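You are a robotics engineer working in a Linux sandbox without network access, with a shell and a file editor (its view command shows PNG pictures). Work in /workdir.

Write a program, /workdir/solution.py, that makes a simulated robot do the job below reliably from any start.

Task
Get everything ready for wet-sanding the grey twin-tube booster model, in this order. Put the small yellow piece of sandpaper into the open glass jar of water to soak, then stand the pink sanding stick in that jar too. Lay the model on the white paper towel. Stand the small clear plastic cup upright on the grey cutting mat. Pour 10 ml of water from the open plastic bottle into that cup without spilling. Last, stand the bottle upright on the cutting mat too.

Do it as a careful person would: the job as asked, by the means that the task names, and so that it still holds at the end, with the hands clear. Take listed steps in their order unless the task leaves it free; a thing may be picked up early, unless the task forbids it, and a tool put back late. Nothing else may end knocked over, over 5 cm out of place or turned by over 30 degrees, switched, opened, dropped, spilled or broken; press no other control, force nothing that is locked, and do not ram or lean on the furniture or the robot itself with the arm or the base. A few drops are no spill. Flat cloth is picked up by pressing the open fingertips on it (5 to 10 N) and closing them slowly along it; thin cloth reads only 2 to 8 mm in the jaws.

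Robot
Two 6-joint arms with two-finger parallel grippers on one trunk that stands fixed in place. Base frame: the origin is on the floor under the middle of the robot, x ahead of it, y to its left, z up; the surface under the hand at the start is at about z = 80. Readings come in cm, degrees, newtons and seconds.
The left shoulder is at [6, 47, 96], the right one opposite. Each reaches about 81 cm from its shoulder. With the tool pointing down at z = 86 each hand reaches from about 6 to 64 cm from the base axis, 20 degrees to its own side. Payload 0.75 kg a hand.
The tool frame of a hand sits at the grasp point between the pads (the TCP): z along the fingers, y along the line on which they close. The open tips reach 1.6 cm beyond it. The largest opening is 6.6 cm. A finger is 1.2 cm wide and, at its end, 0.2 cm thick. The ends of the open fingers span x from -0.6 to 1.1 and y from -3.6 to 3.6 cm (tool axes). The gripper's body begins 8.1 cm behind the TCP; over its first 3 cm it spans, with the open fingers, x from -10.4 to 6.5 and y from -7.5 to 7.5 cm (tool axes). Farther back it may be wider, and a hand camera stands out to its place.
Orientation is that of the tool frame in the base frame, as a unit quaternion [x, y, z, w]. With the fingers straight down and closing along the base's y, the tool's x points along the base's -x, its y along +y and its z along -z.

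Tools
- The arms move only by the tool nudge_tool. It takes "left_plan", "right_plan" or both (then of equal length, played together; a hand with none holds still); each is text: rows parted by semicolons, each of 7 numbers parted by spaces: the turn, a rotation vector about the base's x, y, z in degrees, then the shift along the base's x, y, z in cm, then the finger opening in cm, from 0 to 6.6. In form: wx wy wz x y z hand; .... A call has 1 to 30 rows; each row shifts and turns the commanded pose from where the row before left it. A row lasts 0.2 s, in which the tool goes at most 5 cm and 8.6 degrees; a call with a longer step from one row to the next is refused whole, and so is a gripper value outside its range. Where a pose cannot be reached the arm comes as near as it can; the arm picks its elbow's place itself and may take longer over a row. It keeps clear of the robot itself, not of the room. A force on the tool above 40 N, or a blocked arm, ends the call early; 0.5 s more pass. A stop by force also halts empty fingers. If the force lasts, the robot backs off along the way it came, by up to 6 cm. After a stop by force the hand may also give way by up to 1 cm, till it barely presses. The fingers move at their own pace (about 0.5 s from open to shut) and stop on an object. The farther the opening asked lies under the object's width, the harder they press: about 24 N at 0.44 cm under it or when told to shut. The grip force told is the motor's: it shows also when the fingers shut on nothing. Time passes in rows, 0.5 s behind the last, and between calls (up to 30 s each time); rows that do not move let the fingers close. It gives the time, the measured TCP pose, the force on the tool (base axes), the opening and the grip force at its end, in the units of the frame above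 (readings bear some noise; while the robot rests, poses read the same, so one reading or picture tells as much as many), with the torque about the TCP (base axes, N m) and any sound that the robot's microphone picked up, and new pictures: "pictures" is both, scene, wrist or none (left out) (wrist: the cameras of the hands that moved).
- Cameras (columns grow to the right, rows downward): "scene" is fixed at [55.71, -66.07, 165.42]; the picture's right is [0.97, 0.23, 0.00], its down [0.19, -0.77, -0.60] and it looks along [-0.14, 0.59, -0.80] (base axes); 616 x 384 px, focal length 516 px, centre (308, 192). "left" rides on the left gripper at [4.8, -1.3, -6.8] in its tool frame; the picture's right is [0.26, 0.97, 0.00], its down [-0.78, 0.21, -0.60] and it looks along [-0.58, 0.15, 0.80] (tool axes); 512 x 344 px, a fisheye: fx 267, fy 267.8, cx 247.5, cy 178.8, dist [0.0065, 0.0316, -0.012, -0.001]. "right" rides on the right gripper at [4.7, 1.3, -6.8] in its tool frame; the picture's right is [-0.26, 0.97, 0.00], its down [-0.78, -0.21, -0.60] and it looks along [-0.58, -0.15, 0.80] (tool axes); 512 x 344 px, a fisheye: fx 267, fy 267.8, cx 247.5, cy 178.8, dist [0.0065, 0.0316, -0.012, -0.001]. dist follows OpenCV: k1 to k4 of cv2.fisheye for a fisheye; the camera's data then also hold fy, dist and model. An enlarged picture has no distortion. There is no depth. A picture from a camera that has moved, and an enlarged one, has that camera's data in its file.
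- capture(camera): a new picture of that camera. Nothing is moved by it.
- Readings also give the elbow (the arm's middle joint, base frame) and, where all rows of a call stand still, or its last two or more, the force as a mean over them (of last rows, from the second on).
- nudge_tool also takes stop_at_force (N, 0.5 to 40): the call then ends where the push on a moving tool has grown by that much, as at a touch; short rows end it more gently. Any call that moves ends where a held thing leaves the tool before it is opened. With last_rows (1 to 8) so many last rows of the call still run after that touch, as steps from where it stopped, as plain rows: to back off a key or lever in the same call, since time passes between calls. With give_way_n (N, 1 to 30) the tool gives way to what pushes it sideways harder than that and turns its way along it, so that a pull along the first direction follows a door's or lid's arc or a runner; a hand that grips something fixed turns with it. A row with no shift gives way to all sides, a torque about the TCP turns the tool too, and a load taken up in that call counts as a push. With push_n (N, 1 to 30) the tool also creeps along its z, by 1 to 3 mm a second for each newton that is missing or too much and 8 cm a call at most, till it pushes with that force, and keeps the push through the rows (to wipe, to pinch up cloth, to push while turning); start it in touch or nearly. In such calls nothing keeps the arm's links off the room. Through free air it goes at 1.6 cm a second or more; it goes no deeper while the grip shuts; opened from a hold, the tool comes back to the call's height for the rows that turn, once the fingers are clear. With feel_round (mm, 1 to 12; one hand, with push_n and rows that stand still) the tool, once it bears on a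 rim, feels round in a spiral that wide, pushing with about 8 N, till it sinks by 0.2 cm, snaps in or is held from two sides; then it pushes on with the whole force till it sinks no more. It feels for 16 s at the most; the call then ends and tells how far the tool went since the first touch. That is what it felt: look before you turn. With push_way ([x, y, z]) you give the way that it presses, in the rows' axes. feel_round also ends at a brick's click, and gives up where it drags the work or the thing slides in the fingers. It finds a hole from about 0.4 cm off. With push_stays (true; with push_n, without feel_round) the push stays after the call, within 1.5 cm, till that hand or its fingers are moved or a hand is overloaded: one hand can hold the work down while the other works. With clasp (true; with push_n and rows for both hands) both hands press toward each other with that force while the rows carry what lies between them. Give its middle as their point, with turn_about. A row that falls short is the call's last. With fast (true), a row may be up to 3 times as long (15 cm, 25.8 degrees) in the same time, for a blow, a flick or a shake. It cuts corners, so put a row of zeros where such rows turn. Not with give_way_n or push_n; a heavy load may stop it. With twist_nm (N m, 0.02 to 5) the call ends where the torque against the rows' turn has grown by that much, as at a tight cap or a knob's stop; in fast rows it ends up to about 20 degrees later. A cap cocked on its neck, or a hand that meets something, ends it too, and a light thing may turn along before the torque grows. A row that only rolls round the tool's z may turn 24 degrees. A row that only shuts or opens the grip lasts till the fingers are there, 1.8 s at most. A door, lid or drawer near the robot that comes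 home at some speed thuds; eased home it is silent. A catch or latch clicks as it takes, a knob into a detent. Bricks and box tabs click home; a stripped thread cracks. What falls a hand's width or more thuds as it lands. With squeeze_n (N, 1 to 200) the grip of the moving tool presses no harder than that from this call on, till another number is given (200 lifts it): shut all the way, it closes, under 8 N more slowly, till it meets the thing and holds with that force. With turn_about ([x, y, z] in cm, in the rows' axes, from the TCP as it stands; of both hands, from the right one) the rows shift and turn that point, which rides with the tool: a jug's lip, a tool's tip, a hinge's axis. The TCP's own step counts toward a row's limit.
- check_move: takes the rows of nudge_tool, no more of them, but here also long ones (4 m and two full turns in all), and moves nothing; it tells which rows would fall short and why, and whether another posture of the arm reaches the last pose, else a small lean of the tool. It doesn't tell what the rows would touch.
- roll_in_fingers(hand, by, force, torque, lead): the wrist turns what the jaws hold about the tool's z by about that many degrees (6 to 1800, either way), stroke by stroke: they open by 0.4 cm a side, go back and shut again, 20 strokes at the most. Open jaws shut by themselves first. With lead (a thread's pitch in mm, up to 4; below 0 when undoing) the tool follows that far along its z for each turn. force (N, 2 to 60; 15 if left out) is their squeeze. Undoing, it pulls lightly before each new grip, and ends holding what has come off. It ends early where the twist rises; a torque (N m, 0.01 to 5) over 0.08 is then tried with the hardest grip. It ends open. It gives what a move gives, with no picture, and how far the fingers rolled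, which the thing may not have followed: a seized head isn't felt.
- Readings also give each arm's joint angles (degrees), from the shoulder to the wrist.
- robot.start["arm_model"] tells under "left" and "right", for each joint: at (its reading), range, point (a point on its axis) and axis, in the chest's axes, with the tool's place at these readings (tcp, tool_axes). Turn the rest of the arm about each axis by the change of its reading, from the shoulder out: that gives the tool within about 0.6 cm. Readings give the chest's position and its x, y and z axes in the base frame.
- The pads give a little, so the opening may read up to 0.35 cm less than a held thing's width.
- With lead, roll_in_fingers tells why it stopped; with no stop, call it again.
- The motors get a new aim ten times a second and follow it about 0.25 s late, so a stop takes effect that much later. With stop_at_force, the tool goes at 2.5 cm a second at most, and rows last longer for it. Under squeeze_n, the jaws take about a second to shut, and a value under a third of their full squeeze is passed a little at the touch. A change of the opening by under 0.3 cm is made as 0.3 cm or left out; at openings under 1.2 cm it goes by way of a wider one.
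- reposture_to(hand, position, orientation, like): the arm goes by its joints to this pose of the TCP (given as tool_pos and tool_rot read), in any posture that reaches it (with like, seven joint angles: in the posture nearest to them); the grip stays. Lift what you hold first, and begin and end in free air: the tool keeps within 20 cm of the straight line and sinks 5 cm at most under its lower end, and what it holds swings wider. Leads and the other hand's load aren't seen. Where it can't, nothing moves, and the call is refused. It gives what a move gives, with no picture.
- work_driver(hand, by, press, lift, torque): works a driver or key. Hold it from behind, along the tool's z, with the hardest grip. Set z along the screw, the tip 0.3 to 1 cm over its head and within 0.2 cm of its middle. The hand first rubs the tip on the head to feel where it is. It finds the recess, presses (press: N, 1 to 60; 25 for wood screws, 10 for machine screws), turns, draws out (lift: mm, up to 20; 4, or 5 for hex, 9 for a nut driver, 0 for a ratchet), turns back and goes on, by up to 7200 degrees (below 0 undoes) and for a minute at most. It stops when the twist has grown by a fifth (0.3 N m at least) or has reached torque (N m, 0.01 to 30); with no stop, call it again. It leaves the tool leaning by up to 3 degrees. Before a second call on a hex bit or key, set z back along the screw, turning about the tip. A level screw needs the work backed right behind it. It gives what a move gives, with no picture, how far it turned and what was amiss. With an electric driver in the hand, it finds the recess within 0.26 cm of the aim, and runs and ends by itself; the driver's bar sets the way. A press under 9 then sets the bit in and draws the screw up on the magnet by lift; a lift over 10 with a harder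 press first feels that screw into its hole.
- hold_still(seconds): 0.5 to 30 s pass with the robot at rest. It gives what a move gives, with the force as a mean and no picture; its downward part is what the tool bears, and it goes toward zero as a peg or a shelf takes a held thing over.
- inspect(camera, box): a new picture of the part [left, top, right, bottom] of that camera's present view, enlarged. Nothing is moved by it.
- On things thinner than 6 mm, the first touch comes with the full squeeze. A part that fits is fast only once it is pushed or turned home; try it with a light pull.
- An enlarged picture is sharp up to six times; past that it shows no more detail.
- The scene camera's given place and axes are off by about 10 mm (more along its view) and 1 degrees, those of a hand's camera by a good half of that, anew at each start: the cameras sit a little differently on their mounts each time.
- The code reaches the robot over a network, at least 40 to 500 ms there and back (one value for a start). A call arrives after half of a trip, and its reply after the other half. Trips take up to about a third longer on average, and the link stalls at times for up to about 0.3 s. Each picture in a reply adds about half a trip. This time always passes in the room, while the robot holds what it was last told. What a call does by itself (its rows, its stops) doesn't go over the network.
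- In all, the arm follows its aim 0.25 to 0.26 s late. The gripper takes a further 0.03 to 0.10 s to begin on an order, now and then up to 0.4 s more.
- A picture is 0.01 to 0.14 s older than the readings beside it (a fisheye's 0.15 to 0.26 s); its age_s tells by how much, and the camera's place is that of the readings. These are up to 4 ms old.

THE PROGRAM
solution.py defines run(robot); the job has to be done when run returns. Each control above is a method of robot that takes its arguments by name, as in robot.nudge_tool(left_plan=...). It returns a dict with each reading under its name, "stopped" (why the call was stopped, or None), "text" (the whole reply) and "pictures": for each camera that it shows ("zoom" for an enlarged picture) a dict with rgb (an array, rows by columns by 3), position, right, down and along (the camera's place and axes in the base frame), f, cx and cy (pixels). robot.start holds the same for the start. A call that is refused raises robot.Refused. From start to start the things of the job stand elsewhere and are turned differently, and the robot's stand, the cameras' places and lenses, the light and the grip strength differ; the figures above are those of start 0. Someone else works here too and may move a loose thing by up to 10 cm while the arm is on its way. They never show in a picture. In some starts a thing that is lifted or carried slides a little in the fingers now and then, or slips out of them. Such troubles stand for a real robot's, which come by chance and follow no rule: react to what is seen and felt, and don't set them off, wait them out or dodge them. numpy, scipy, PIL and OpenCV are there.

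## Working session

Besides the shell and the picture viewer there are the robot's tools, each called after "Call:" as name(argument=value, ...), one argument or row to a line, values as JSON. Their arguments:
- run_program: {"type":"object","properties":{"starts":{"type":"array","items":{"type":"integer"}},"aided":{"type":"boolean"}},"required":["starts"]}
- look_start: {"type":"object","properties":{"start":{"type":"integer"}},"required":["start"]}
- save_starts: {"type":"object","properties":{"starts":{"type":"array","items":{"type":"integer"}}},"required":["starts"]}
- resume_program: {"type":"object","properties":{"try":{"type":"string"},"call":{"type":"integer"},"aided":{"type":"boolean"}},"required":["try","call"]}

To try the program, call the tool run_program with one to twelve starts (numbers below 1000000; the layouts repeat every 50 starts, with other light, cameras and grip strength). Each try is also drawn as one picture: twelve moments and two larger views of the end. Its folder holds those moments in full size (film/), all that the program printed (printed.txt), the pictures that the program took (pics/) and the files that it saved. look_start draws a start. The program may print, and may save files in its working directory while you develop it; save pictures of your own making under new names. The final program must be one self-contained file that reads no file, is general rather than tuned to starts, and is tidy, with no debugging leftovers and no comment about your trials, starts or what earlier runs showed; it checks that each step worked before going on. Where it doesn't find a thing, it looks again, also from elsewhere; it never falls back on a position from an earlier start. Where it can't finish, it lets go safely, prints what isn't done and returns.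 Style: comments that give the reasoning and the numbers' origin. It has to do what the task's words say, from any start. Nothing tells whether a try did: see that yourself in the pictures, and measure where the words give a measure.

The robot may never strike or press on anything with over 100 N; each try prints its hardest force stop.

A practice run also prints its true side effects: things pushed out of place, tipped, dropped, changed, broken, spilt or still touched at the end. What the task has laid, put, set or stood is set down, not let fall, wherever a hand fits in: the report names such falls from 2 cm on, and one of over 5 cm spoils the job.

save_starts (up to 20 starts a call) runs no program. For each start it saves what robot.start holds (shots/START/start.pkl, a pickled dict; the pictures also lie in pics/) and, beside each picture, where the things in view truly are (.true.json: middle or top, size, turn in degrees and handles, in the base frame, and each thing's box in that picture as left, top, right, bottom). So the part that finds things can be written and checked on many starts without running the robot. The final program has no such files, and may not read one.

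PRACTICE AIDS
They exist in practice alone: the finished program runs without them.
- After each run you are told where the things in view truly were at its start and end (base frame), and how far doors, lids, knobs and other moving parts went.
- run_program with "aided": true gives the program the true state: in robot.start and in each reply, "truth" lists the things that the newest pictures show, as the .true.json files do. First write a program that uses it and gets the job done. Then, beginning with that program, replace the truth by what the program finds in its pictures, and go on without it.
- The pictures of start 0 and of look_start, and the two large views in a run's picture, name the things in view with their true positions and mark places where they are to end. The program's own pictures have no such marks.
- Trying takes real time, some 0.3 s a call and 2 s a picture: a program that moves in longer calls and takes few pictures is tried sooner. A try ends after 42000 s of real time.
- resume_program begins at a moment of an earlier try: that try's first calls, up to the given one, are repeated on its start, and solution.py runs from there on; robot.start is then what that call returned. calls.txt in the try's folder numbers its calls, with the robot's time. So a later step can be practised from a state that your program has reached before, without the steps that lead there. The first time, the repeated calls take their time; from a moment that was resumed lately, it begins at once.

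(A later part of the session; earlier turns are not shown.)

```bash
cd /workdir; cat src/a_head.py src/i_pour.py
```

```text
"""Get the bench ready for wet-sanding the booster model.

Units are cm, degrees and seconds, in the robot's base frame.
"""
import itertools
from dataclasses import dataclass, replace
from functools import partial

import cv2
import numpy as np
from scipy.ndimage import map_coordinates
from scipy.optimize import least_squares
from scipy.spatial import cKDTree
from scipy.spatial.transform import Rotation


def note(tag, **data):
    pass


TRIES = 4  # how often anything is tried before it is given up


class Trouble(Exception):
    """A step did not work out; the message says what was seen or felt."""


# ---------------------------------------------------------------- geometry

X, Y, UP = np.eye(3)
DOWNWARD = np.diag([-1.0, 1.0, -1.0])  # tool axes with the fingers straight down
TABLE = 80.0                           # given height of the bench
MAT_TOP = TABLE + 0.2


def turn(vector):
    """Rotation matrix (or stack of them) from a rotation vector in degrees."""
    return Rotation.from_rotvec(np.asarray(vector, float), degrees=True).as_matrix()


def turn_vector(matrix):
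    return Rotation.from_matrix(matrix).as_rotvec(degrees=True)


def spin(axis, angle):
    """Rotation about coordinate axis 0, 1 or 2; the angle may be an array."""
    a = np.radians(angle)
    i, j = (axis + 1) % 3, (axis + 2) % 3
    matrix = np.zeros(np.shape(a) + (3, 3))
    matrix[..., axis, axis] = 1
    matrix[..., i, i] = matrix[..., j, j] = np.cos(a)
    matrix[..., j, i] = np.sin(a)
    matrix[..., i, j] = -np.sin(a)
    return matrix


def heading(angle):
    """Level unit vector with that azimuth."""
    return spin(2, angle)[..., 0]


def azimuth(vector):
    return np.degrees(np.arctan2(vector[..., 1], vector[..., 0]))


def wrap(angle, period=360):
    return (angle + period / 2) % period - period / 2


def norm(vector):
    return np.linalg.norm(vector, axis=-1)


def unit(vector):
    return vector / (norm(vector)[..., None] + 1e-12)


def at_height(point, z):
    return np.array([point[0], point[1], z], float)


def leaning(toward, lean, roll=0.0):
    """Tool axes with the fingers leaning from the vertical toward an azimuth."""
    return spin(2, toward) @ spin(1, -np.asarray(lean, float)) @ DOWNWARD @ spin(2, roll)


def circle(radius, z, count=48):
    return heading(np.arange(count) * 360 / count) * radius + UP * z


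def combinations(*choices):
    """One array per choice, together running through all their combinations."""
    return np.array(list(itertools.product(*choices)), float).T


@dataclass
class Pose:
    """A frame, or a stack of frames: origin p and axes R (as columns)."""
    p: np.ndarray
    R: np.ndarray

    def __matmul__(self, other):
        return Pose(self.p + (self.R @ other.p[..., None])[..., 0], self.R @ other.R)

    def __getitem__(self, index):
        return Pose(self.p[index], self.R[index])

    def inverse(self):
        back = np.swapaxes(self.R, -1, -2)
        return Pose(-(back @ self.p[..., None])[..., 0], back)

    def place(self, points):
        """Points given in this frame, in the base frame."""
        return points @ np.swapaxes(self.R, -1, -2) + self.p[..., None, :]

    def shifted(self, shift):
        return Pose(self.p + shift, self.R)

    def backed(self, distance):
        """Drawn back along the fingers."""
        return Pose(self.p - self.R[..., 2] * distance, self.R)

    def toward(self, goal, step=1.0, angle_step=3.0):
        """Poses along the straight line to the goal, both ends included."""
        angle = turn_vector(goal.R @ self.R.T)
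        count = int(max(norm(goal.p - self.p) / step, norm(angle) / angle_step)) + 2
        share = np.linspace(0, 1, count)[:, None]
        return Pose(self.p + share * (goal.p - self.p), turn(share * angle) @ self.R)


def small_pose(six):
    """Pose from a rotation vector and a shift."""
    return Pose(np.array(six[3:6], float), turn(six[:3]))


def flat_pose(x, y, z, yaw=0.0):
    x, y, z, yaw = np.broadcast_arrays(x, y, z, yaw)
    return Pose(np.stack([x, y, z], -1).astype(float), spin(2, yaw))


# ---------------------------------------------------------------- pictures

@dataclass
class View:
    """A picture with its lens and the camera's pose (x right, y down, z along)."""
    rgb: np.ndarray
    pose: Pose
    focal: np.ndarray
    centre: np.ndarray
    fisheye: np.ndarray = None

    @classmethod
    def of(cls, picture):
        axes = np.stack([picture[k] for k in ("right", "down", "along")], 1)
        pose = Pose(np.array(picture["position"], float), Rotation.from_matrix(axes).as_matrix())
        focal = np.array([picture["f"], picture.get("fy", picture["f"])])
        return cls(picture["rgb"].astype(np.float32), pose, focal,
                   np.array([picture["cx"], picture["cy"]]),
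                   picture["dist"] if picture.get("model") == "fisheye" else None)

    @property
    def grey(self):
        return cv2.cvtColor(self.rgb, cv2.COLOR_RGB2GRAY)

    def pixel(self, points):
        return self.project((points - self.pose.p) @ self.pose.R)

    def project(self, local):
        across, depth = local[..., :2], local[..., 2:]
        if self.fisheye is None:
            return across / np.maximum(depth, 1e-3) * self.focal + self.centre
        radius = norm(across)[..., None] + 1e-9
        angle = np.minimum(np.arctan2(radius, depth), 1.6)
        bent = angle * np.polyval([*self.fisheye[::-1], 1], angle ** 2)
        return across / radius * bent * self.focal + self.centre

    def inside(self, pixels, border=3):
        size = np.array(self.rgb.shape[1::-1])
        return ((pixels >= border) & (pixels < size - 1 - border)).all(-1)

    def sample(self, image, points):
        """The image at a 2-d array of 3-d points; 0 outside the picture."""
        pixels = np.clip(self.pixel(points), -9, 9999).astype(np.float32)
        return cv2.remap(image, pixels[..., 0], pixels[..., 1], cv2.INTER_LINEAR)

    def silhouette(self, points):
        """The pixels that a convex body with these points covers."""
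        mask = np.zeros(self.rgb.shape[:2], np.uint8)
        if ((points - self.pose.p) @ self.pose.R[:, 2] > 1).all():
            cv2.fillConvexPoly(mask, cv2.convexHull(self.pixel(points).round().astype(np.int32)), 1)
        return mask > 0

    def without(self, things):
        """The picture with these things blanked out."""
        rgb = self.rgb.copy()
        for thing in things:
            rgb[self.silhouette(thing.points)] = np.nan
        return replace(self, rgb=rgb)


def plane_grid(half_x, half_y, cell):
    """Points of a level grid round the origin, indexed [x, y]."""
    xs, ys = (np.arange(-round(h / cell), round(h / cell) + 1) * cell for h in (half_x, half_y))
    return np.stack(np.meshgrid(xs, ys, [0.0], indexing="ij"), -1)[:, :, 0]


def blur(image, sigma):
    return cv2.GaussianBlur(image, (0, 0), sigma)


def peak(values):
    """Fractional index and height of each row's largest inner value."""
    j = values[:, 1:-1].argmax(1) + 1
    before, top, after = (values[np.arange(len(j)), j + k] for k in (-1, 0, 1))
    return j + np.clip((before - after) / np.minimum(2 * (before - 2 * top + after), -1e-6), -0.5, 0.5), top


def crossings(view, points, normals, tangents):
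    """For points on outlines: pixel, direction across the outline there, pixels per cm that way."""
    pixels = view.pixel(points)
    along = unit(view.pixel(points + 0.02 * tangents) - pixels)
    across = along[:, ::-1] * [1, -1]
    scale = ((view.pixel(points + 0.02 * normals) - pixels) * across).sum(1) / 0.02
    return pixels, across * np.where(scale < 0, -1, 1)[:, None], np.abs(scale)


def profiles(image, pixels, across, offsets, width=1.5):
    """The image across each outline point at these pixel offsets, averaged a little along it."""
    spots = pixels[:, None] + offsets[..., None] * across[:, None]
    along = (across[:, ::-1] * [1, -1])[:, None]
    return sum(map_coordinates(image, np.moveaxis(spots + k * along, -1, 0)[::-1], order=1, mode="nearest")
               for k in (-width, 0, width)) / 3


# ---------------------------------------------------------------- pouring

DOSE = 10.0       # ml
SAFE_TILT = 50.0  # even a bottle that is full to its shoulder holds its water up to here
REST_BELOW = 3.5  # between dips the bottle rests this many degrees short of pouring


class Pour:
    """Doses water from the held bottle in short dips, while the other hand's camera reads the level in the cup.

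    A reading comes over a second late, which at 2 to 3 ml a second is too late to stop a running stream by.
    """

    def __init__(self, lookout, planner, arm):
        self.lookout, self.bench, self.things = lookout, lookout.bench, lookout.things
        self.arm, self.watcher = arm, self.bench.other(arm)
        (self.toward, self.twist), worth = planner.pour_goal(arm, arm.hold, arm.q)
        if worth < IMPOSSIBLE:
            raise Trouble("there is no way to tilt the bottle over the cup")
        self.tilt, self.before, self.poured = 0.0, None, 0.0

    @property
    def cup(self):
        return self.things[CUP.name]

    def postures(self, tilts):
        return self.arm.solve(pouring(self.cup, self.toward, self.twist, tilts) @ self.arm.hold)

    def tilt_to(self, tilt, pace):
        path = self.postures(np.linspace(self.tilt, tilt, int(abs(tilt - self.tilt) / 2) + 2))
        if np.isnan(path).any():
            raise Trouble("the bottle cannot be tilted as planned")
        self.tilt = tilt
        self.arm.follow(path, pace)

    def take_places(self):
        """The bottle goes beside the cup, and the camera where it sees into the cup past the bottle's neck."""
        self.bench.travel(self.arm, self.postures(0.0), lowest=0, upright=True, pace=0.7)
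        shoulder = pouring(self.cup, self.toward, self.twist, np.array([70, 85])).place(circle(2.2, 12, 6))
        wanted = np.vstack([self.cup.pose.place(np.vstack([circle(0, 2, 6), circle(2.6, 3.8, 12)])), *shoulder])
        posture = self.bench.viewpoint(
            self.watcher, wanted, 25, lambda bearing: np.maximum(np.abs(wrap(bearing - self.toward)) - 95, 0) / 20,
            self.postures(np.arange(0, 97, 12)))
        if posture is None:
            raise Trouble("the free hand's camera cannot see into the cup")
        self.watcher.opening = WIDE_OPEN
        self.bench.travel(self.watcher, posture)

    def cup_view(self):
        """A close-up of the cup, where it shows in that, and the evidence."""
        views = self.bench.close_ups(self.cup.middle, 4.5, [self.watcher])
        if not views:
            raise Trouble("the cup is out of the camera's view")
        seen, sure = self.lookout.refine(self.cup, views, (0.25, 0.12, 0.07))
        note("cup", views=views, thing=self.cup, stayed=(seen, sure), tilt=self.tilt, time=self.arm.time)
        return views[0], seen, sure

    def measure(self):
        """Read the level; the millilitres gained since the last reading are returned."""
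        view, seen, sure = self.cup_view()
        content, clear = cup_content(view, self.cup)
        gain, self.poured = content - self.before - self.poured, content - self.before
        note("level", content=content, clear=clear, poured=self.poured)
        return gain

    def true_tilt(self):
        return np.degrees(np.arccos(self.arm.load.pose.R[2, 2]))

    def aim_lip(self, tilt):
        """Tilt the bottle till its blue ring shows that the lip is where it should be; the last close-up is returned."""
        for attempt in range(TRIES):
            if attempt or not 0 <= tilt - self.tilt < 2:  # a small step is left to the dip
                self.tilt_to(tilt, 0.5)
            bottle = self.arm.load
            views = self.bench.close_ups(bottle.pose.p + 13 * bottle.pose.R[:, 2], 7, [self.watcher])

            def place(x, y):
                return Pose(bottle.pose.p + np.stack([x, y, 0 * x], -1), np.broadcast_to(bottle.pose.R, x.shape + (3, 3)))

            shift, sure = fit_outline(views, BOTTLE.outline, place, combinations(*[np.arange(-4, 4.1, 0.4)] * 2).T,
                                      (1, 1), (0.3, 0.15))
            if sure > 0.35:
                self.arm.held = bottle.at(self.arm.pose.inverse() @ bottle.pose.shifted([*shift, 0]))
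            planned = pouring(self.cup, self.toward, self.twist, self.tilt)
            miss = norm((self.arm.load.pose.place(RING[None]) - planned.place(RING[None]))[0, :2])
            note("ring", views=views, thing=bottle, moved=(self.arm.load, sure), best=shift, miss=miss, tilt=self.true_tilt())
            if views and (miss < 0.6 or tilt < SAFE_TILT):
                return views[0]
        raise Trouble("the bottle's lip does not stay over the cup")

    def dip(self, tilt, seconds):
        """Dip the bottle to a tilt and back by the hand's roll alone, which has the least friction of all joints."""
        arm = self.arm
        roll = (tilt - self.true_tilt()) / (arm.pose.R[:, 2] @ np.cross(UP, heading(self.toward)))
        aim = arm.aim.copy()
        aim[5] = arm.read_q[5] + roll + arm.leads(arm.q)[int(roll > 0), 5] - arm.extra_lead[int(roll > 0), 5]
        arm.send(arm.aim + np.outer([0.5] + [1] * round(seconds / 0.2) + [0.5, 0, 0], aim - arm.aim))

    def start_flow(self):
        """Go on tilting till a dip of a second brings water. Its tilt and what it brought are returned.

        The waterline in the bottle's shoulder tells how far it is safe to go without trying.
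        """
        peak, onsets = SAFE_TILT, []
        while peak < 100:
            view = self.aim_lip(peak - REST_BELOW)
            lack, clear = tilt_to_brim(view, self.arm.load.pose)
            note("neck", views=[view], moved=(self.arm.load, 1), lack=lack, clear=clear, tilt=self.true_tilt())
            if clear > 0.35:
                onsets.append(self.true_tilt() + lack - 1.5)  # the first drops come about a degree early
            # Water that has not even reached the shoulder does not pour below 72 degrees.
            spare = min(onsets[-2:], default=72) - peak
            if spare > 1:
                peak += min(spare, 0.7 * spare + 0.6, 8)
                continue
            self.dip(peak, 1.0)
            gain = self.measure()
            note("dip", peak=peak, seconds=1.0, gain=gain, poured=self.poured)
            if self.poured > 0.5:
                return peak, gain
            peak += 0.7 if clear > 0.35 else 1.5
        raise Trouble("no water comes from the bottle")

    def run(self, amount):
        held = self.arm.held
        view, self.things[CUP.name], _ = self.cup_view()
        self.before = cup_content(view, self.cup)[0]
        try:
            (peak, gain), seconds = self.start_flow(), 1.0
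            while amount - self.poured > 0.5:
                missing, rate = amount - self.poured, max(gain / seconds, 0.01)
                # Each millilitre that has left raises the onset. Half a degree more adds about 1.2 ml a second.
                faster = np.clip((min(missing, 2) - rate) / 2.4, 0, 0.5)
                peak += gain / millilitres_per_degree(peak) + faster
                if peak > 100:
                    raise Trouble("no more water comes from the bottle")
                seconds = np.clip((0.7 if missing > 3 else 0.95) * missing / (rate + 2.4 * faster), 0.2, 2.4)
                seconds = round(seconds / 0.2) * 0.2
                self.aim_lip(peak - REST_BELOW)
                self.dip(peak, seconds)
                gain = self.measure()
                note("dip", peak=peak, seconds=seconds, gain=gain, poured=self.poured)
        finally:
            self.tilt_to(0, 0.8)
            self.arm.held = held
```

```bash
cd /workdir; cat src/j_job.py src/h_look.py
```

```text
# ---------------------------------------------------------------- the job

NEAR = 5.5  # from this far before a grasp the fingertips are still clear of even the bottle
LIFT = 4.0  # things are carried low, in case they slip


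class Job:
    def __init__(self, robot):
        self.bench = Bench(robot)
        self.things = self.bench.things
        self.lookout, self.planner = Lookout(self.bench), Planner(self.bench)
        self.grasps = self.origin = None  # of the thing that was last picked up
        self.poured = 0.0

    def changed(self, planned):
        """Whether anything has turned out to be elsewhere than a plan took it to be."""
        return any(self.things[name].strayed(thing) > 1.5 for name, thing in planned.items())

    # -- picking up

    def approach(self, arm, kind, hold, trusting):
        """Bring the hand near its grasp in stages, looking again at each. False if a new plan is needed."""
        planned = dict(self.things)
        for back, height in ((LOOK_BACK, HIGH - 3), (LOOK_BACK, 0), (NEAR, 0)):
            pose = self.bench.raised(arm, (self.things[kind.name].pose @ hold).backed(back), height)
            if back == NEAR:
                arm.line(pose, 0.6)
            else:
                self.bench.travel(arm, pose, height)
            arm.rest()
            seen = self.lookout.glance(self.things[kind.name].middle, kind, arm)
            lost = not (seen or trusting or height)
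            if lost or self.changed(planned):
                arm.line(arm.pose.backed(LOOK_BACK - back), 0.6)
                if lost:
                    self.lookout.find(kind)
                return False
        return True

    def close_on(self, arm, thing, hold):
        pose = thing.pose @ hold
        arm.line(pose.backed(2.5), 0.4)
        arm.settle(pose.backed(2.5))
        arm.line(pose, 0.3, free=False)
        note("at", name=thing.name, miss=arm.pose.p - pose.p, thing=thing)
        if norm(arm.pose.p - pose.p) > 0.9:
            arm.line(pose.backed(NEAR), 0.4, free=False)
            raise Trouble(f"the fingers were held up on their way round the {thing.name}")
        if thing.name != PAPER.name:
            arm.grip(0, 6, squeeze_n=self.grasps.squeeze)
            return
        # Flat stuff comes up if the fingertips press on it while they close slowly.
        for opening in (2.6, 2.3, 2.0, 1.6, 1.2, 0):
            try:
                arm.grip(opening, 2, push_n=5, push_way=[0, 0, -1])
            except Trouble:
                pass  # as the paper folds the grip slackens, which the robot takes for a loss; the width will tell

    def holds(self, arm):
        return self.grasps.width[0] < arm.width < self.grasps.width[1]

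    def take(self, kind, grasps, goal, relay=True):
        """Pick a thing up so that it can be brought to goal(arm, hold, posture); the arm is returned."""
        trusting = False
        for _ in range(2 * TRIES):
            thing = self.things[kind.name]
            _, arm, hold = self.planner.choose(thing, grasps, goal)
            if arm is None and relay and kind.profile:
                aside, relay = self.planner.relay_goal(thing, grasps, goal), False
                self.set_down(self.take(kind, grasps, aside, False), aside)
                continue
            if arm is None:
                raise Trouble(f"no hand can get at the {kind.name}")
            self.bench.park(self.bench.other(arm))
            arm.opening = grasps.opening
            if self.approach(arm, kind, hold, trusting):
                break
            trusting = self.things[kind.name].strayed(thing) < 1.5
        else:
            raise Trouble(f"the {kind.name} does not stay where it is seen")
        self.grasps, self.origin = grasps, self.things[kind.name]
        self.close_on(arm, self.origin, hold)
        arm.held = (FOLDED_PAPER if kind is PAPER else kind).at(arm.pose.inverse() @ self.origin.pose)
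        del self.things[kind.name]
        note("width", name=kind.name, width=arm.width, side=arm.side)
        if self.holds(arm):
            arm.line((self.origin.pose @ hold).shifted(LIFT * UP), 0.4, free=kind is not PAPER)
            if kind is PAPER:
                arm.reposture(arm.q)  # the pressing has shifted the commanded pose by an unknown amount
        self.check_hold(arm)
        return arm

    def check_hold(self, arm):
        arm.rest()
        note("width", name=arm.held.name, width=arm.width, side=arm.side)
        if not self.holds(arm):
            raise Trouble(f"the {arm.held.name} is not in the fingers, which read {arm.width:.2f} cm")
        if arm.held.name in (STICK.name, BOTTLE.name):
            self.lookout.gauge(arm)

    # -- putting down

    def carry(self, arm, goal, before, target=None):
        """Bring the held thing to before(its pose at the goal), till a look there changes nothing.

        Its pose at the goal is returned. That goes with the target, if there is one.
        """
        trusting = target is not JAR  # the hand often hides the towel, and a miss there does no harm
        for _ in range(TRIES):
            planned, held = dict(self.things), arm.held
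            pose, worth = goal(arm, arm.hold, arm.q)
            if worth < IMPOSSIBLE:
                raise Trouble(f"the {held.name} cannot be brought to its place as it is held")
            self.bench.travel(arm, before(pose) @ arm.hold, lowest=0, upright=target is not JAR, pace=0.7)
            self.check_hold(arm)
            seen = self.lookout.glance(self.things[target.name].middle if target else pose.p, target, arm)
            if not (seen or trusting):
                # Get out of the way, and let the other cameras look.
                self.bench.travel(arm, self.origin.pose.shifted(LIFT * UP) @ arm.hold, lowest=0, pace=0.7)
                self.lookout.find(target)
                self.bench.park(self.bench.other(arm))
                trusting = not self.changed(planned)
            elif not self.changed(planned) and arm.held.strayed(held) < 1.5:
                return self.things[target.name].pose @ planned[target.name].pose.inverse() @ pose if target else pose
        raise Trouble(f"the place for the {arm.held.name} keeps changing")

    def let_go(self, arm, opening):
        thing, arm.held = arm.load, None
        arm.grip(opening, 4)
        self.things[thing.name] = thing
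        arm.line(arm.pose.backed(7), 0.5, free=False)

    def set_down(self, arm, goal, target=None):
        pose = self.carry(arm, goal, lambda pose: pose.shifted(LIFT * UP), target)
        arm.line(pose.shifted(2 * UP) @ arm.hold, 0.4)
        arm.line(pose.shifted(-0.2 * UP) @ arm.hold, 0.2, free=False)
        name = arm.held.name
        note("down", name=name, miss=arm.load.pose.p - pose.p)
        self.let_go(arm, self.grasps.opening)
        self.things[name] = self.things[name].at(pose)

    def put_in_jar(self, arm, goal, opening):
        def over_mouth(pose):
            points = arm.held.at(pose).points
            lowest = points[points[:, 2] < points[:, 2].min() + 0.6].mean(0)
            return pose.shifted(self.things[JAR.name].pose.p + (JAR.height + 1.8) * UP - lowest)

        pose = self.carry(arm, goal, over_mouth, JAR)
        arm.settle(over_mouth(pose) @ arm.hold)
        arm.line(pose @ arm.hold, 0.3, free=False)
        self.let_go(arm, opening)

    def put_back(self, arm):
        """Set the held thing down where it was taken from, or failing that right where it is."""
        try:
            self.set_down(arm, lambda *_: (self.origin.pose, 1))
        except Trouble:
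            if arm.held:
                load = arm.load
                drop = load.points[:, 2].min() - self.lookout.floor(*load.pose.p[:2])
                arm.line(arm.pose.shifted(-drop * UP), 0.2, free=False)
                self.let_go(arm, self.grasps.opening)

    def recover(self):
        """Leave both hands empty and parked."""
        for arm in sorted(self.bench.arms, key=lambda arm: arm.held is not None):
            if arm.held:
                arm.rest()
                if self.holds(arm):
                    self.put_back(arm)
                else:
                    below = arm.load.pose.p
                    self.let_go(arm, self.grasps.opening)
                    self.things[self.origin.name] = self.origin.at(Pose(at_height(below, TABLE), self.origin.pose.R))
            self.bench.park(arm)

    # -- the steps, each followed by its check

    def soak_paper(self):
        arm = self.take(PAPER, paper_grasps(), self.planner.paper_goal)
        self.planner.vacant.append(self.origin.pose.p)
        self.put_in_jar(arm, self.planner.paper_goal, 1.2)

    def paper_soaks(self):
        spots = self.lookout.paper_in_jar()
        if spots is not None:
            self.planner.paper_spots = spots
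            del self.things[PAPER.name]
        return spots is not None

    def stand_stick(self):
        arm = self.take(STICK, stick_grasps(), self.planner.stick_goal)
        self.planner.vacant.append(self.origin.pose.p)
        self.put_in_jar(arm, self.planner.stick_goal, self.grasps.opening)

    def stick_stands(self):
        stick = self.lookout.stick_in_jar()
        if stick:
            self.things[STICK.name] = stick
        return stick is not None

    def lay_model(self):
        self.set_down(self.take(MODEL, model_grasps(), self.planner.model_goal), self.planner.model_goal, TOWEL)

    def model_lies(self):
        self.lookout.confirm(MODEL)
        self.lookout.glance(self.things[TOWEL.name].middle, TOWEL)
        on_towel = self.things[TOWEL.name].pose.inverse().place(self.things[MODEL.name].points)
        return (np.abs(on_towel[:, :2]) < np.array(TOWEL.size[:2]) / 2 + 0.5).all()

    def stand_cup(self):
        goal = self.planner.cup_goal()
        arm = self.take(CUP, cup_grasps(), goal)
        self.planner.vacant.append(self.origin.pose.p)
        self.set_down(arm, goal)

    def on_mat(self, kind):
        self.lookout.confirm(kind)
        on_mat = self.bench.mat.inverse().place(self.things[kind.name].points)
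        return (np.abs(on_mat[:, :2]) < MAT_HALF + 0.3).all()

    def pour_and_stand_bottle(self):
        pours = DOSE - self.poured > 1
        arm = self.take(BOTTLE, bottle_grasps(), self.planner.pour_and_stand if pours else self.planner.bottle_goal)
        if pours:
            self.pour(arm)
        self.set_down(arm, self.planner.bottle_goal)

    def pour(self, arm):
        for _ in range(TRIES):
            if arm.hold.p[2] > LABEL_TOP:
                raise Trouble("the bottle has slid too far down in the fingers")
            planned, held = dict(self.things), arm.held
            pour = Pour(self.lookout, self.planner, arm)
            pour.take_places()
            self.check_hold(arm)
            if not self.lookout.glance(self.things[CUP.name].middle, CUP, pour.watcher):
                raise Trouble("the cup is not to be seen where it was")
            if not self.changed(planned) and arm.held.strayed(held) < 1.5:
                break
        else:
            raise Trouble("the place for pouring keeps changing")
        try:
            pour.run(DOSE - self.poured)
        finally:
            self.poured += pour.poured
        print(f"poured {self.poured:.1f} ml")
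        self.bench.park(pour.watcher)

    def attempt(self, kind, step, done):
        """Do a step till its check holds, tidying up and looking for the thing anew after each mishap."""
        for _ in range(TRIES):
            try:
                step()
            except Trouble as trouble:
                print(f"trying again, as {trouble}")
                self.recover()
            if done():
                return
            self.lookout.find(kind)
        raise Trouble(f"{TRIES} tries with the {kind.name} failed")

    def steps(self):
        """For each step: the thing, how it is done, and its check."""
        return [(PAPER, self.soak_paper, self.paper_soaks),
                (STICK, self.stand_stick, self.stick_stands),
                (MODEL, self.lay_model, self.model_lies),
                (CUP, self.stand_cup, partial(self.on_mat, CUP)),
                (BOTTLE, self.pour_and_stand_bottle, lambda: self.on_mat(BOTTLE) and DOSE - self.poured < 1)]

    def work(self, left):
        """Do the steps that are left, striking each off. What stands loose is checked once more at the end."""
        for step in self.steps()[-len(left):]:
            self.attempt(*step)
            print("done:", left.pop(0))
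        left.append("the last check")
        for kind, step, done in self.steps()[2:]:
            if not done():
                self.attempt(kind, step, done)
        left.clear()


def run(robot):
    left = ["sandpaper into the jar", "sanding stick into the jar", "model onto the towel", "cup onto the mat",
            "10 ml into the cup, bottle onto the mat"]
    job = None
    try:
        job = Job(robot)
        job.bench.calibrate()
        job.lookout.survey([BOTTLE, JAR, CUP, MODEL, STICK, PAPER, TOWEL])
        job.work(left)
    except (Trouble, robot.Refused) as trouble:
        print(f"giving up, as {trouble}\nnot done: " + "; ".join(left))
    try:
        if job:
            job.recover()
    except (Trouble, robot.Refused) as trouble:
        print(f"the hands could not be cleared, as {trouble}")
# ---------------------------------------------------------------- looking

WORK_AREA = ((21, 76), (-56, 34))  # x and y of the bench within the hands' reach
TILES = list(itertools.product((34, 58), (-40, -17, 6, 24)))  # middles of overlapping close-ups that cover it
# Where the hands look down for what the scene camera does not show. The second sweep fills the first one's gaps.
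SWEEPS = ([(44, 10), (38, -34), (36, -10), (58, -12)], [(30, 18), (56, 14), (28, 2), (28, -22), (48, -22), (56, -40)])
UNSEEN = Thing("things not yet seen", (200, 200, BOTTLE.height), pose=flat_pose(0, 0, TABLE))
DISPLACED = 12.0  # someone may move a thing by 10 cm


def around(thing, reach):
    return [(middle - reach, middle + reach) for middle in thing.pose.p[:2]]


class Lookout:
    """Keeps bench.things in line with what the cameras show."""

    def __init__(self, bench):
        self.bench, self.things = bench, bench.things

    def floor(self, x, y):
        local = (np.stack(np.broadcast_arrays(x, y, MAT_TOP), -1) - self.bench.mat.p) @ self.bench.mat.R
        return np.where((np.abs(local[..., :2]) < MAT_HALF).all(-1), MAT_TOP, TABLE)

    def place(self, x, y, yaw):
        return flat_pose(x, y, self.floor(x, y), yaw)

    def views(self, point, radius):
        """Close-ups from where the cameras are. A hand camera's aim is good to 0.6 degrees, so only near ones count."""
        return self.bench.close_ups(point, radius,
                                    [SCENE] + [arm for arm in self.bench.arms if norm(arm.pose.p - point) < 35])

    def from_above(self, point, radius, slant=10):
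        """A close-up by the nearest free hand's camera, which is brought over a point for it; none if it cannot be."""
        arm = min(self.bench.arms, key=lambda arm: (arm.held is not None, norm(point - arm.shoulder)))
        if not self.bench.other(arm).held:
            self.bench.park(self.bench.other(arm))
        wanted = point + np.vstack([circle(share * radius, 0, 8) for share in (0, 0.35, 0.7)])
        posture = self.bench.viewpoint(arm, wanted, slant)
        if posture is None or self.bench.route(arm, arm.q, posture, HIGH - 3) is None:
            return []
        arm.opening = WIDE_OPEN
        self.bench.travel(arm, posture)
        arm.rest()
        return self.bench.close_ups(point, radius, [arm])

    def search(self, kind, views, area, ruled_out=()):
        """The thing where these views show it best in an area (x and y ranges), and the evidence for it."""
        gap = 0.7 if kind.size[0] > 20 else 0.5
        yaws = np.arange(-90, 90, 2 * gap * kind.turning) if kind.turning else np.zeros(1)
        yaws += azimuth(kind.pose.R[:, 0]) if kind.pose else 0  # its two ends look alike, so keep them as they were
        tried = combinations(*(np.arange(low, high, 2 * gap if kind.turning else gap) for low, high in area), yaws).T
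        for point in ruled_out:
            tried = tried[norm(tried[:, :2] - point[:2]) > 3]
        # The water in one vessel must not be taken for another's.
        vessels = [thing for name, thing in self.things.items() if thing.profile and name != kind.name]
        views = [(view if kind.name == BOTTLE.name else without_blue(view)).without(vessels) for view in views]
        best, sure = fit_outline(views, kind.outline, self.place, tried, (1, 1, kind.turning), (gap, 0.25, 0.12), 5)
        return kind.at(self.place(*best)), sure

    def refine(self, thing, views, gaps=(0.25, 0.12)):
        """The same within a centimetre of where it is taken to be."""
        start = (*thing.pose.p[:2], azimuth(thing.pose.R[:, 0]))
        best, sure = fit_outline(views, thing.outline, self.place, start, (1, 1, thing.turning), gaps)
        return thing.at(self.place(*best)), sure

    def track(self, kind, views, trim=True):
        """Follow a thing that was moved, or else trim its place; whether these views show it is returned."""
        thing = self.things[kind.name]
        views = [view for view in views if thing.sight(view)[2] < -0.3]  # a grazing look does not tell how far off it is
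        stayed, for_stayed = self.refine(thing, views)
        moved, for_moved = self.search(thing, views, around(thing, DISPLACED))
        note("track", name=kind.name, views=views, thing=thing, stayed=(stayed, for_stayed), moved=(moved, for_moved))
        if for_moved > 1.2 * max(thing.sure, for_stayed):
            print(f"the {kind.name} is {norm(moved.pose.p - thing.pose.p):.1f} cm from where it was taken to be")
            self.things[kind.name] = moved
            return True
        if for_stayed > 0.85 * thing.sure:
            self.things[kind.name] = stayed if trim else thing
            return True
        # Half hidden or in glare it shows less, but still more than any other place does.
        return for_stayed > max(0.55 * thing.sure, 0.9 * for_moved)

    def glance(self, point, kind=None, arm=None):
        """Look round a point from where the cameras are, for the tall things and for this one.

        The camera of the arm that is to handle it moves with the fingers, so it has the last word, except on
        the distance along its line of sight.
        """
        views = self.views(point, 17)
        for tall in (BOTTLE, JAR):
            if tall.name in self.things and tall is not kind:
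                self.track(tall, views, trim=False)
        seen = kind is not None and self.track(kind, views)
        if kind and arm:
            thing = self.things[kind.name]
            own = self.bench.close_ups(thing.middle, norm(thing.size) / 2 + 1.5, [arm])
            close, for_close = self.refine(thing, own, (0.25, 0.12, 0.07))
            note("own", name=kind.name, views=own, thing=thing, stayed=(close, for_close))
            if for_close > 0.85 * thing.sure:
                sight = thing.sight(own[0])
                self.things[kind.name] = close.at(close.pose.shifted(
                    (thing.pose.p - close.pose.p) @ sight * at_height(sight, 0)))
                return True
        return seen

    def discover(self, kind, views, area):
        """Whether a thing is found in these views. The likeliest places get a closer look, unless one is beyond doubt."""
        ruled_out = []
        for _ in range(3):
            found, sure = self.search(kind, views, area, ruled_out)
            note("survey", name=kind.name, views=views, moved=(found, sure))
            if sure < 0.6 * kind.sure:
                break
            if sure < 1.3 * kind.sure:
                closer = self.from_above(found.middle, norm(kind.size) / 2 + 3)
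                found, sure = self.search(found, views + closer, around(found, 5))
                note("closer", name=kind.name, views=closer, moved=(found, sure))
            if sure > 1.2 * kind.sure:
                self.things[kind.name] = found
                return True
            ruled_out.append(found.pose.p)
        return False

    def survey(self, kinds):
        """Find things anywhere in reach. Meanwhile the hands stay above the tallest."""
        self.bench.park_both()
        self.things[UNSEEN.name] = UNSEEN
        views = self.bench.close_ups(at_height(np.mean(WORK_AREA, 1), TABLE), 45, [SCENE])
        for tile in TILES:
            views += self.bench.close_ups(at_height(tile, TABLE + 3), 18, [SCENE])
        try:
            for sweep in ([], *SWEEPS):
                for spot in sweep:
                    views += self.from_above(at_height(spot, TABLE + 3), 17)
                kinds = [kind for kind in kinds if not self.discover(kind, views, WORK_AREA)]
                if not kinds:
                    return
        finally:
            del self.things[UNSEEN.name]
        raise Trouble("not to be seen: " + ", ".join(kind.name for kind in kinds))

    def find(self, kind):
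        """Look for a thing from above where it was last, from the side, and failing that everywhere."""
        thing, views = self.things[kind.name], []
        for slant in (10, 35):
            views += self.from_above(thing.middle, 17, slant) + self.bench.close_ups(thing.middle, 17, [SCENE])
            if self.track(kind, views):
                return
        self.survey([thing])

    def confirm(self, kind):
        self.bench.park_both()
        if not self.glance(self.things[kind.name].middle, kind):
            self.find(kind)

    def gauge(self, arm):
        """See how the held thing sits now: it may slide along its length and swing between the pads.

        The bottle's ring does not tell a swing about the pads from a slip along the fingers. A swing about its
        foot lies halfway between the two.
        """
        held, tool = arm.held, arm.pose
        length, pivot = held.pose.R[:, np.argmax(held.size)], held.pose.p * bool(held.profile)

        def shifted(slide, swing):
            return Pose(pivot, spin(1, swing)) @ Pose(held.pose.p - pivot + np.multiply.outer(slide, length), held.pose.R)

        views = self.views((tool @ held.pose).place(held.outline[0].points).mean(0), 9 if held.profile else 13)
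        before = evidence(views, held.outline, tool @ shifted(np.zeros(1), np.zeros(1)), 0.12)[0]
        tried = combinations(np.arange(-4, 4.1, 0.5), np.arange(-28, 29, 2)).T
        best, sure = fit_outline(views, held.outline, lambda *numbers: tool @ shifted(*numbers), tried, (1, 5),
                                 (0.4, 0.25, 0.12), 2)
        note("gauge", name=held.name, views=views, thing=held.at(tool @ held.pose), best=best, before=before,
             moved=(held.at(tool @ shifted(*best)), sure))
        if sure > max(held.sure, 1.15 * before):
            arm.held = held.at(shifted(*best))

    def paper_in_jar(self):
        """Where the paper lies in the jar's water, from the jar's foot; None if no look from above shows it there."""
        for slant in (0, 20):
            for view in self.from_above(self.things[JAR.name].middle, 7, slant):
                self.track(JAR, [view])
                jar = self.things[JAR.name]
                spots, share = paper_in_water(view, jar)
                note("paper", views=[view], thing=jar, spots=spots, share=share)
                # 25 spots are a square centimetre: about what it shows when it stands on edge.
                if len(spots) > 25 and share > 0.75:
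                    return spots - jar.pose.p
        return None

    def stick_in_jar(self):
        """The stick as it leans in the jar, its foot at the wall; None if it is not seen so."""
        def place(toward, lean):
            axes = spin(2, toward) @ spin(1, 90 + lean)
            foot = self.things[JAR.name].pose.p - 2.1 * heading(toward) + (JAR_FLOOR + 0.2) * UP
            return Pose(foot - axes @ [STICK.size[0] / 2, 0, STICK.height / 2], axes)

        for slant in (None, 15, 40):
            middle = self.things[JAR.name].pose.p + 7 * UP
            views = self.views(middle, 11) if slant is None else self.from_above(middle, 11, slant)
            tried = combinations(range(0, 360, 6), range(20, 41, 4)).T
            best, sure = fit_outline(views, STICK.outline, place, tried, (9, 5), (0.4, 0.25), 2)
            note("stick", views=views, moved=(STICK.at(place(*best)), sure), best=best)
            if sure > 0.4:
                return STICK.at(place(*best))
        return None
```

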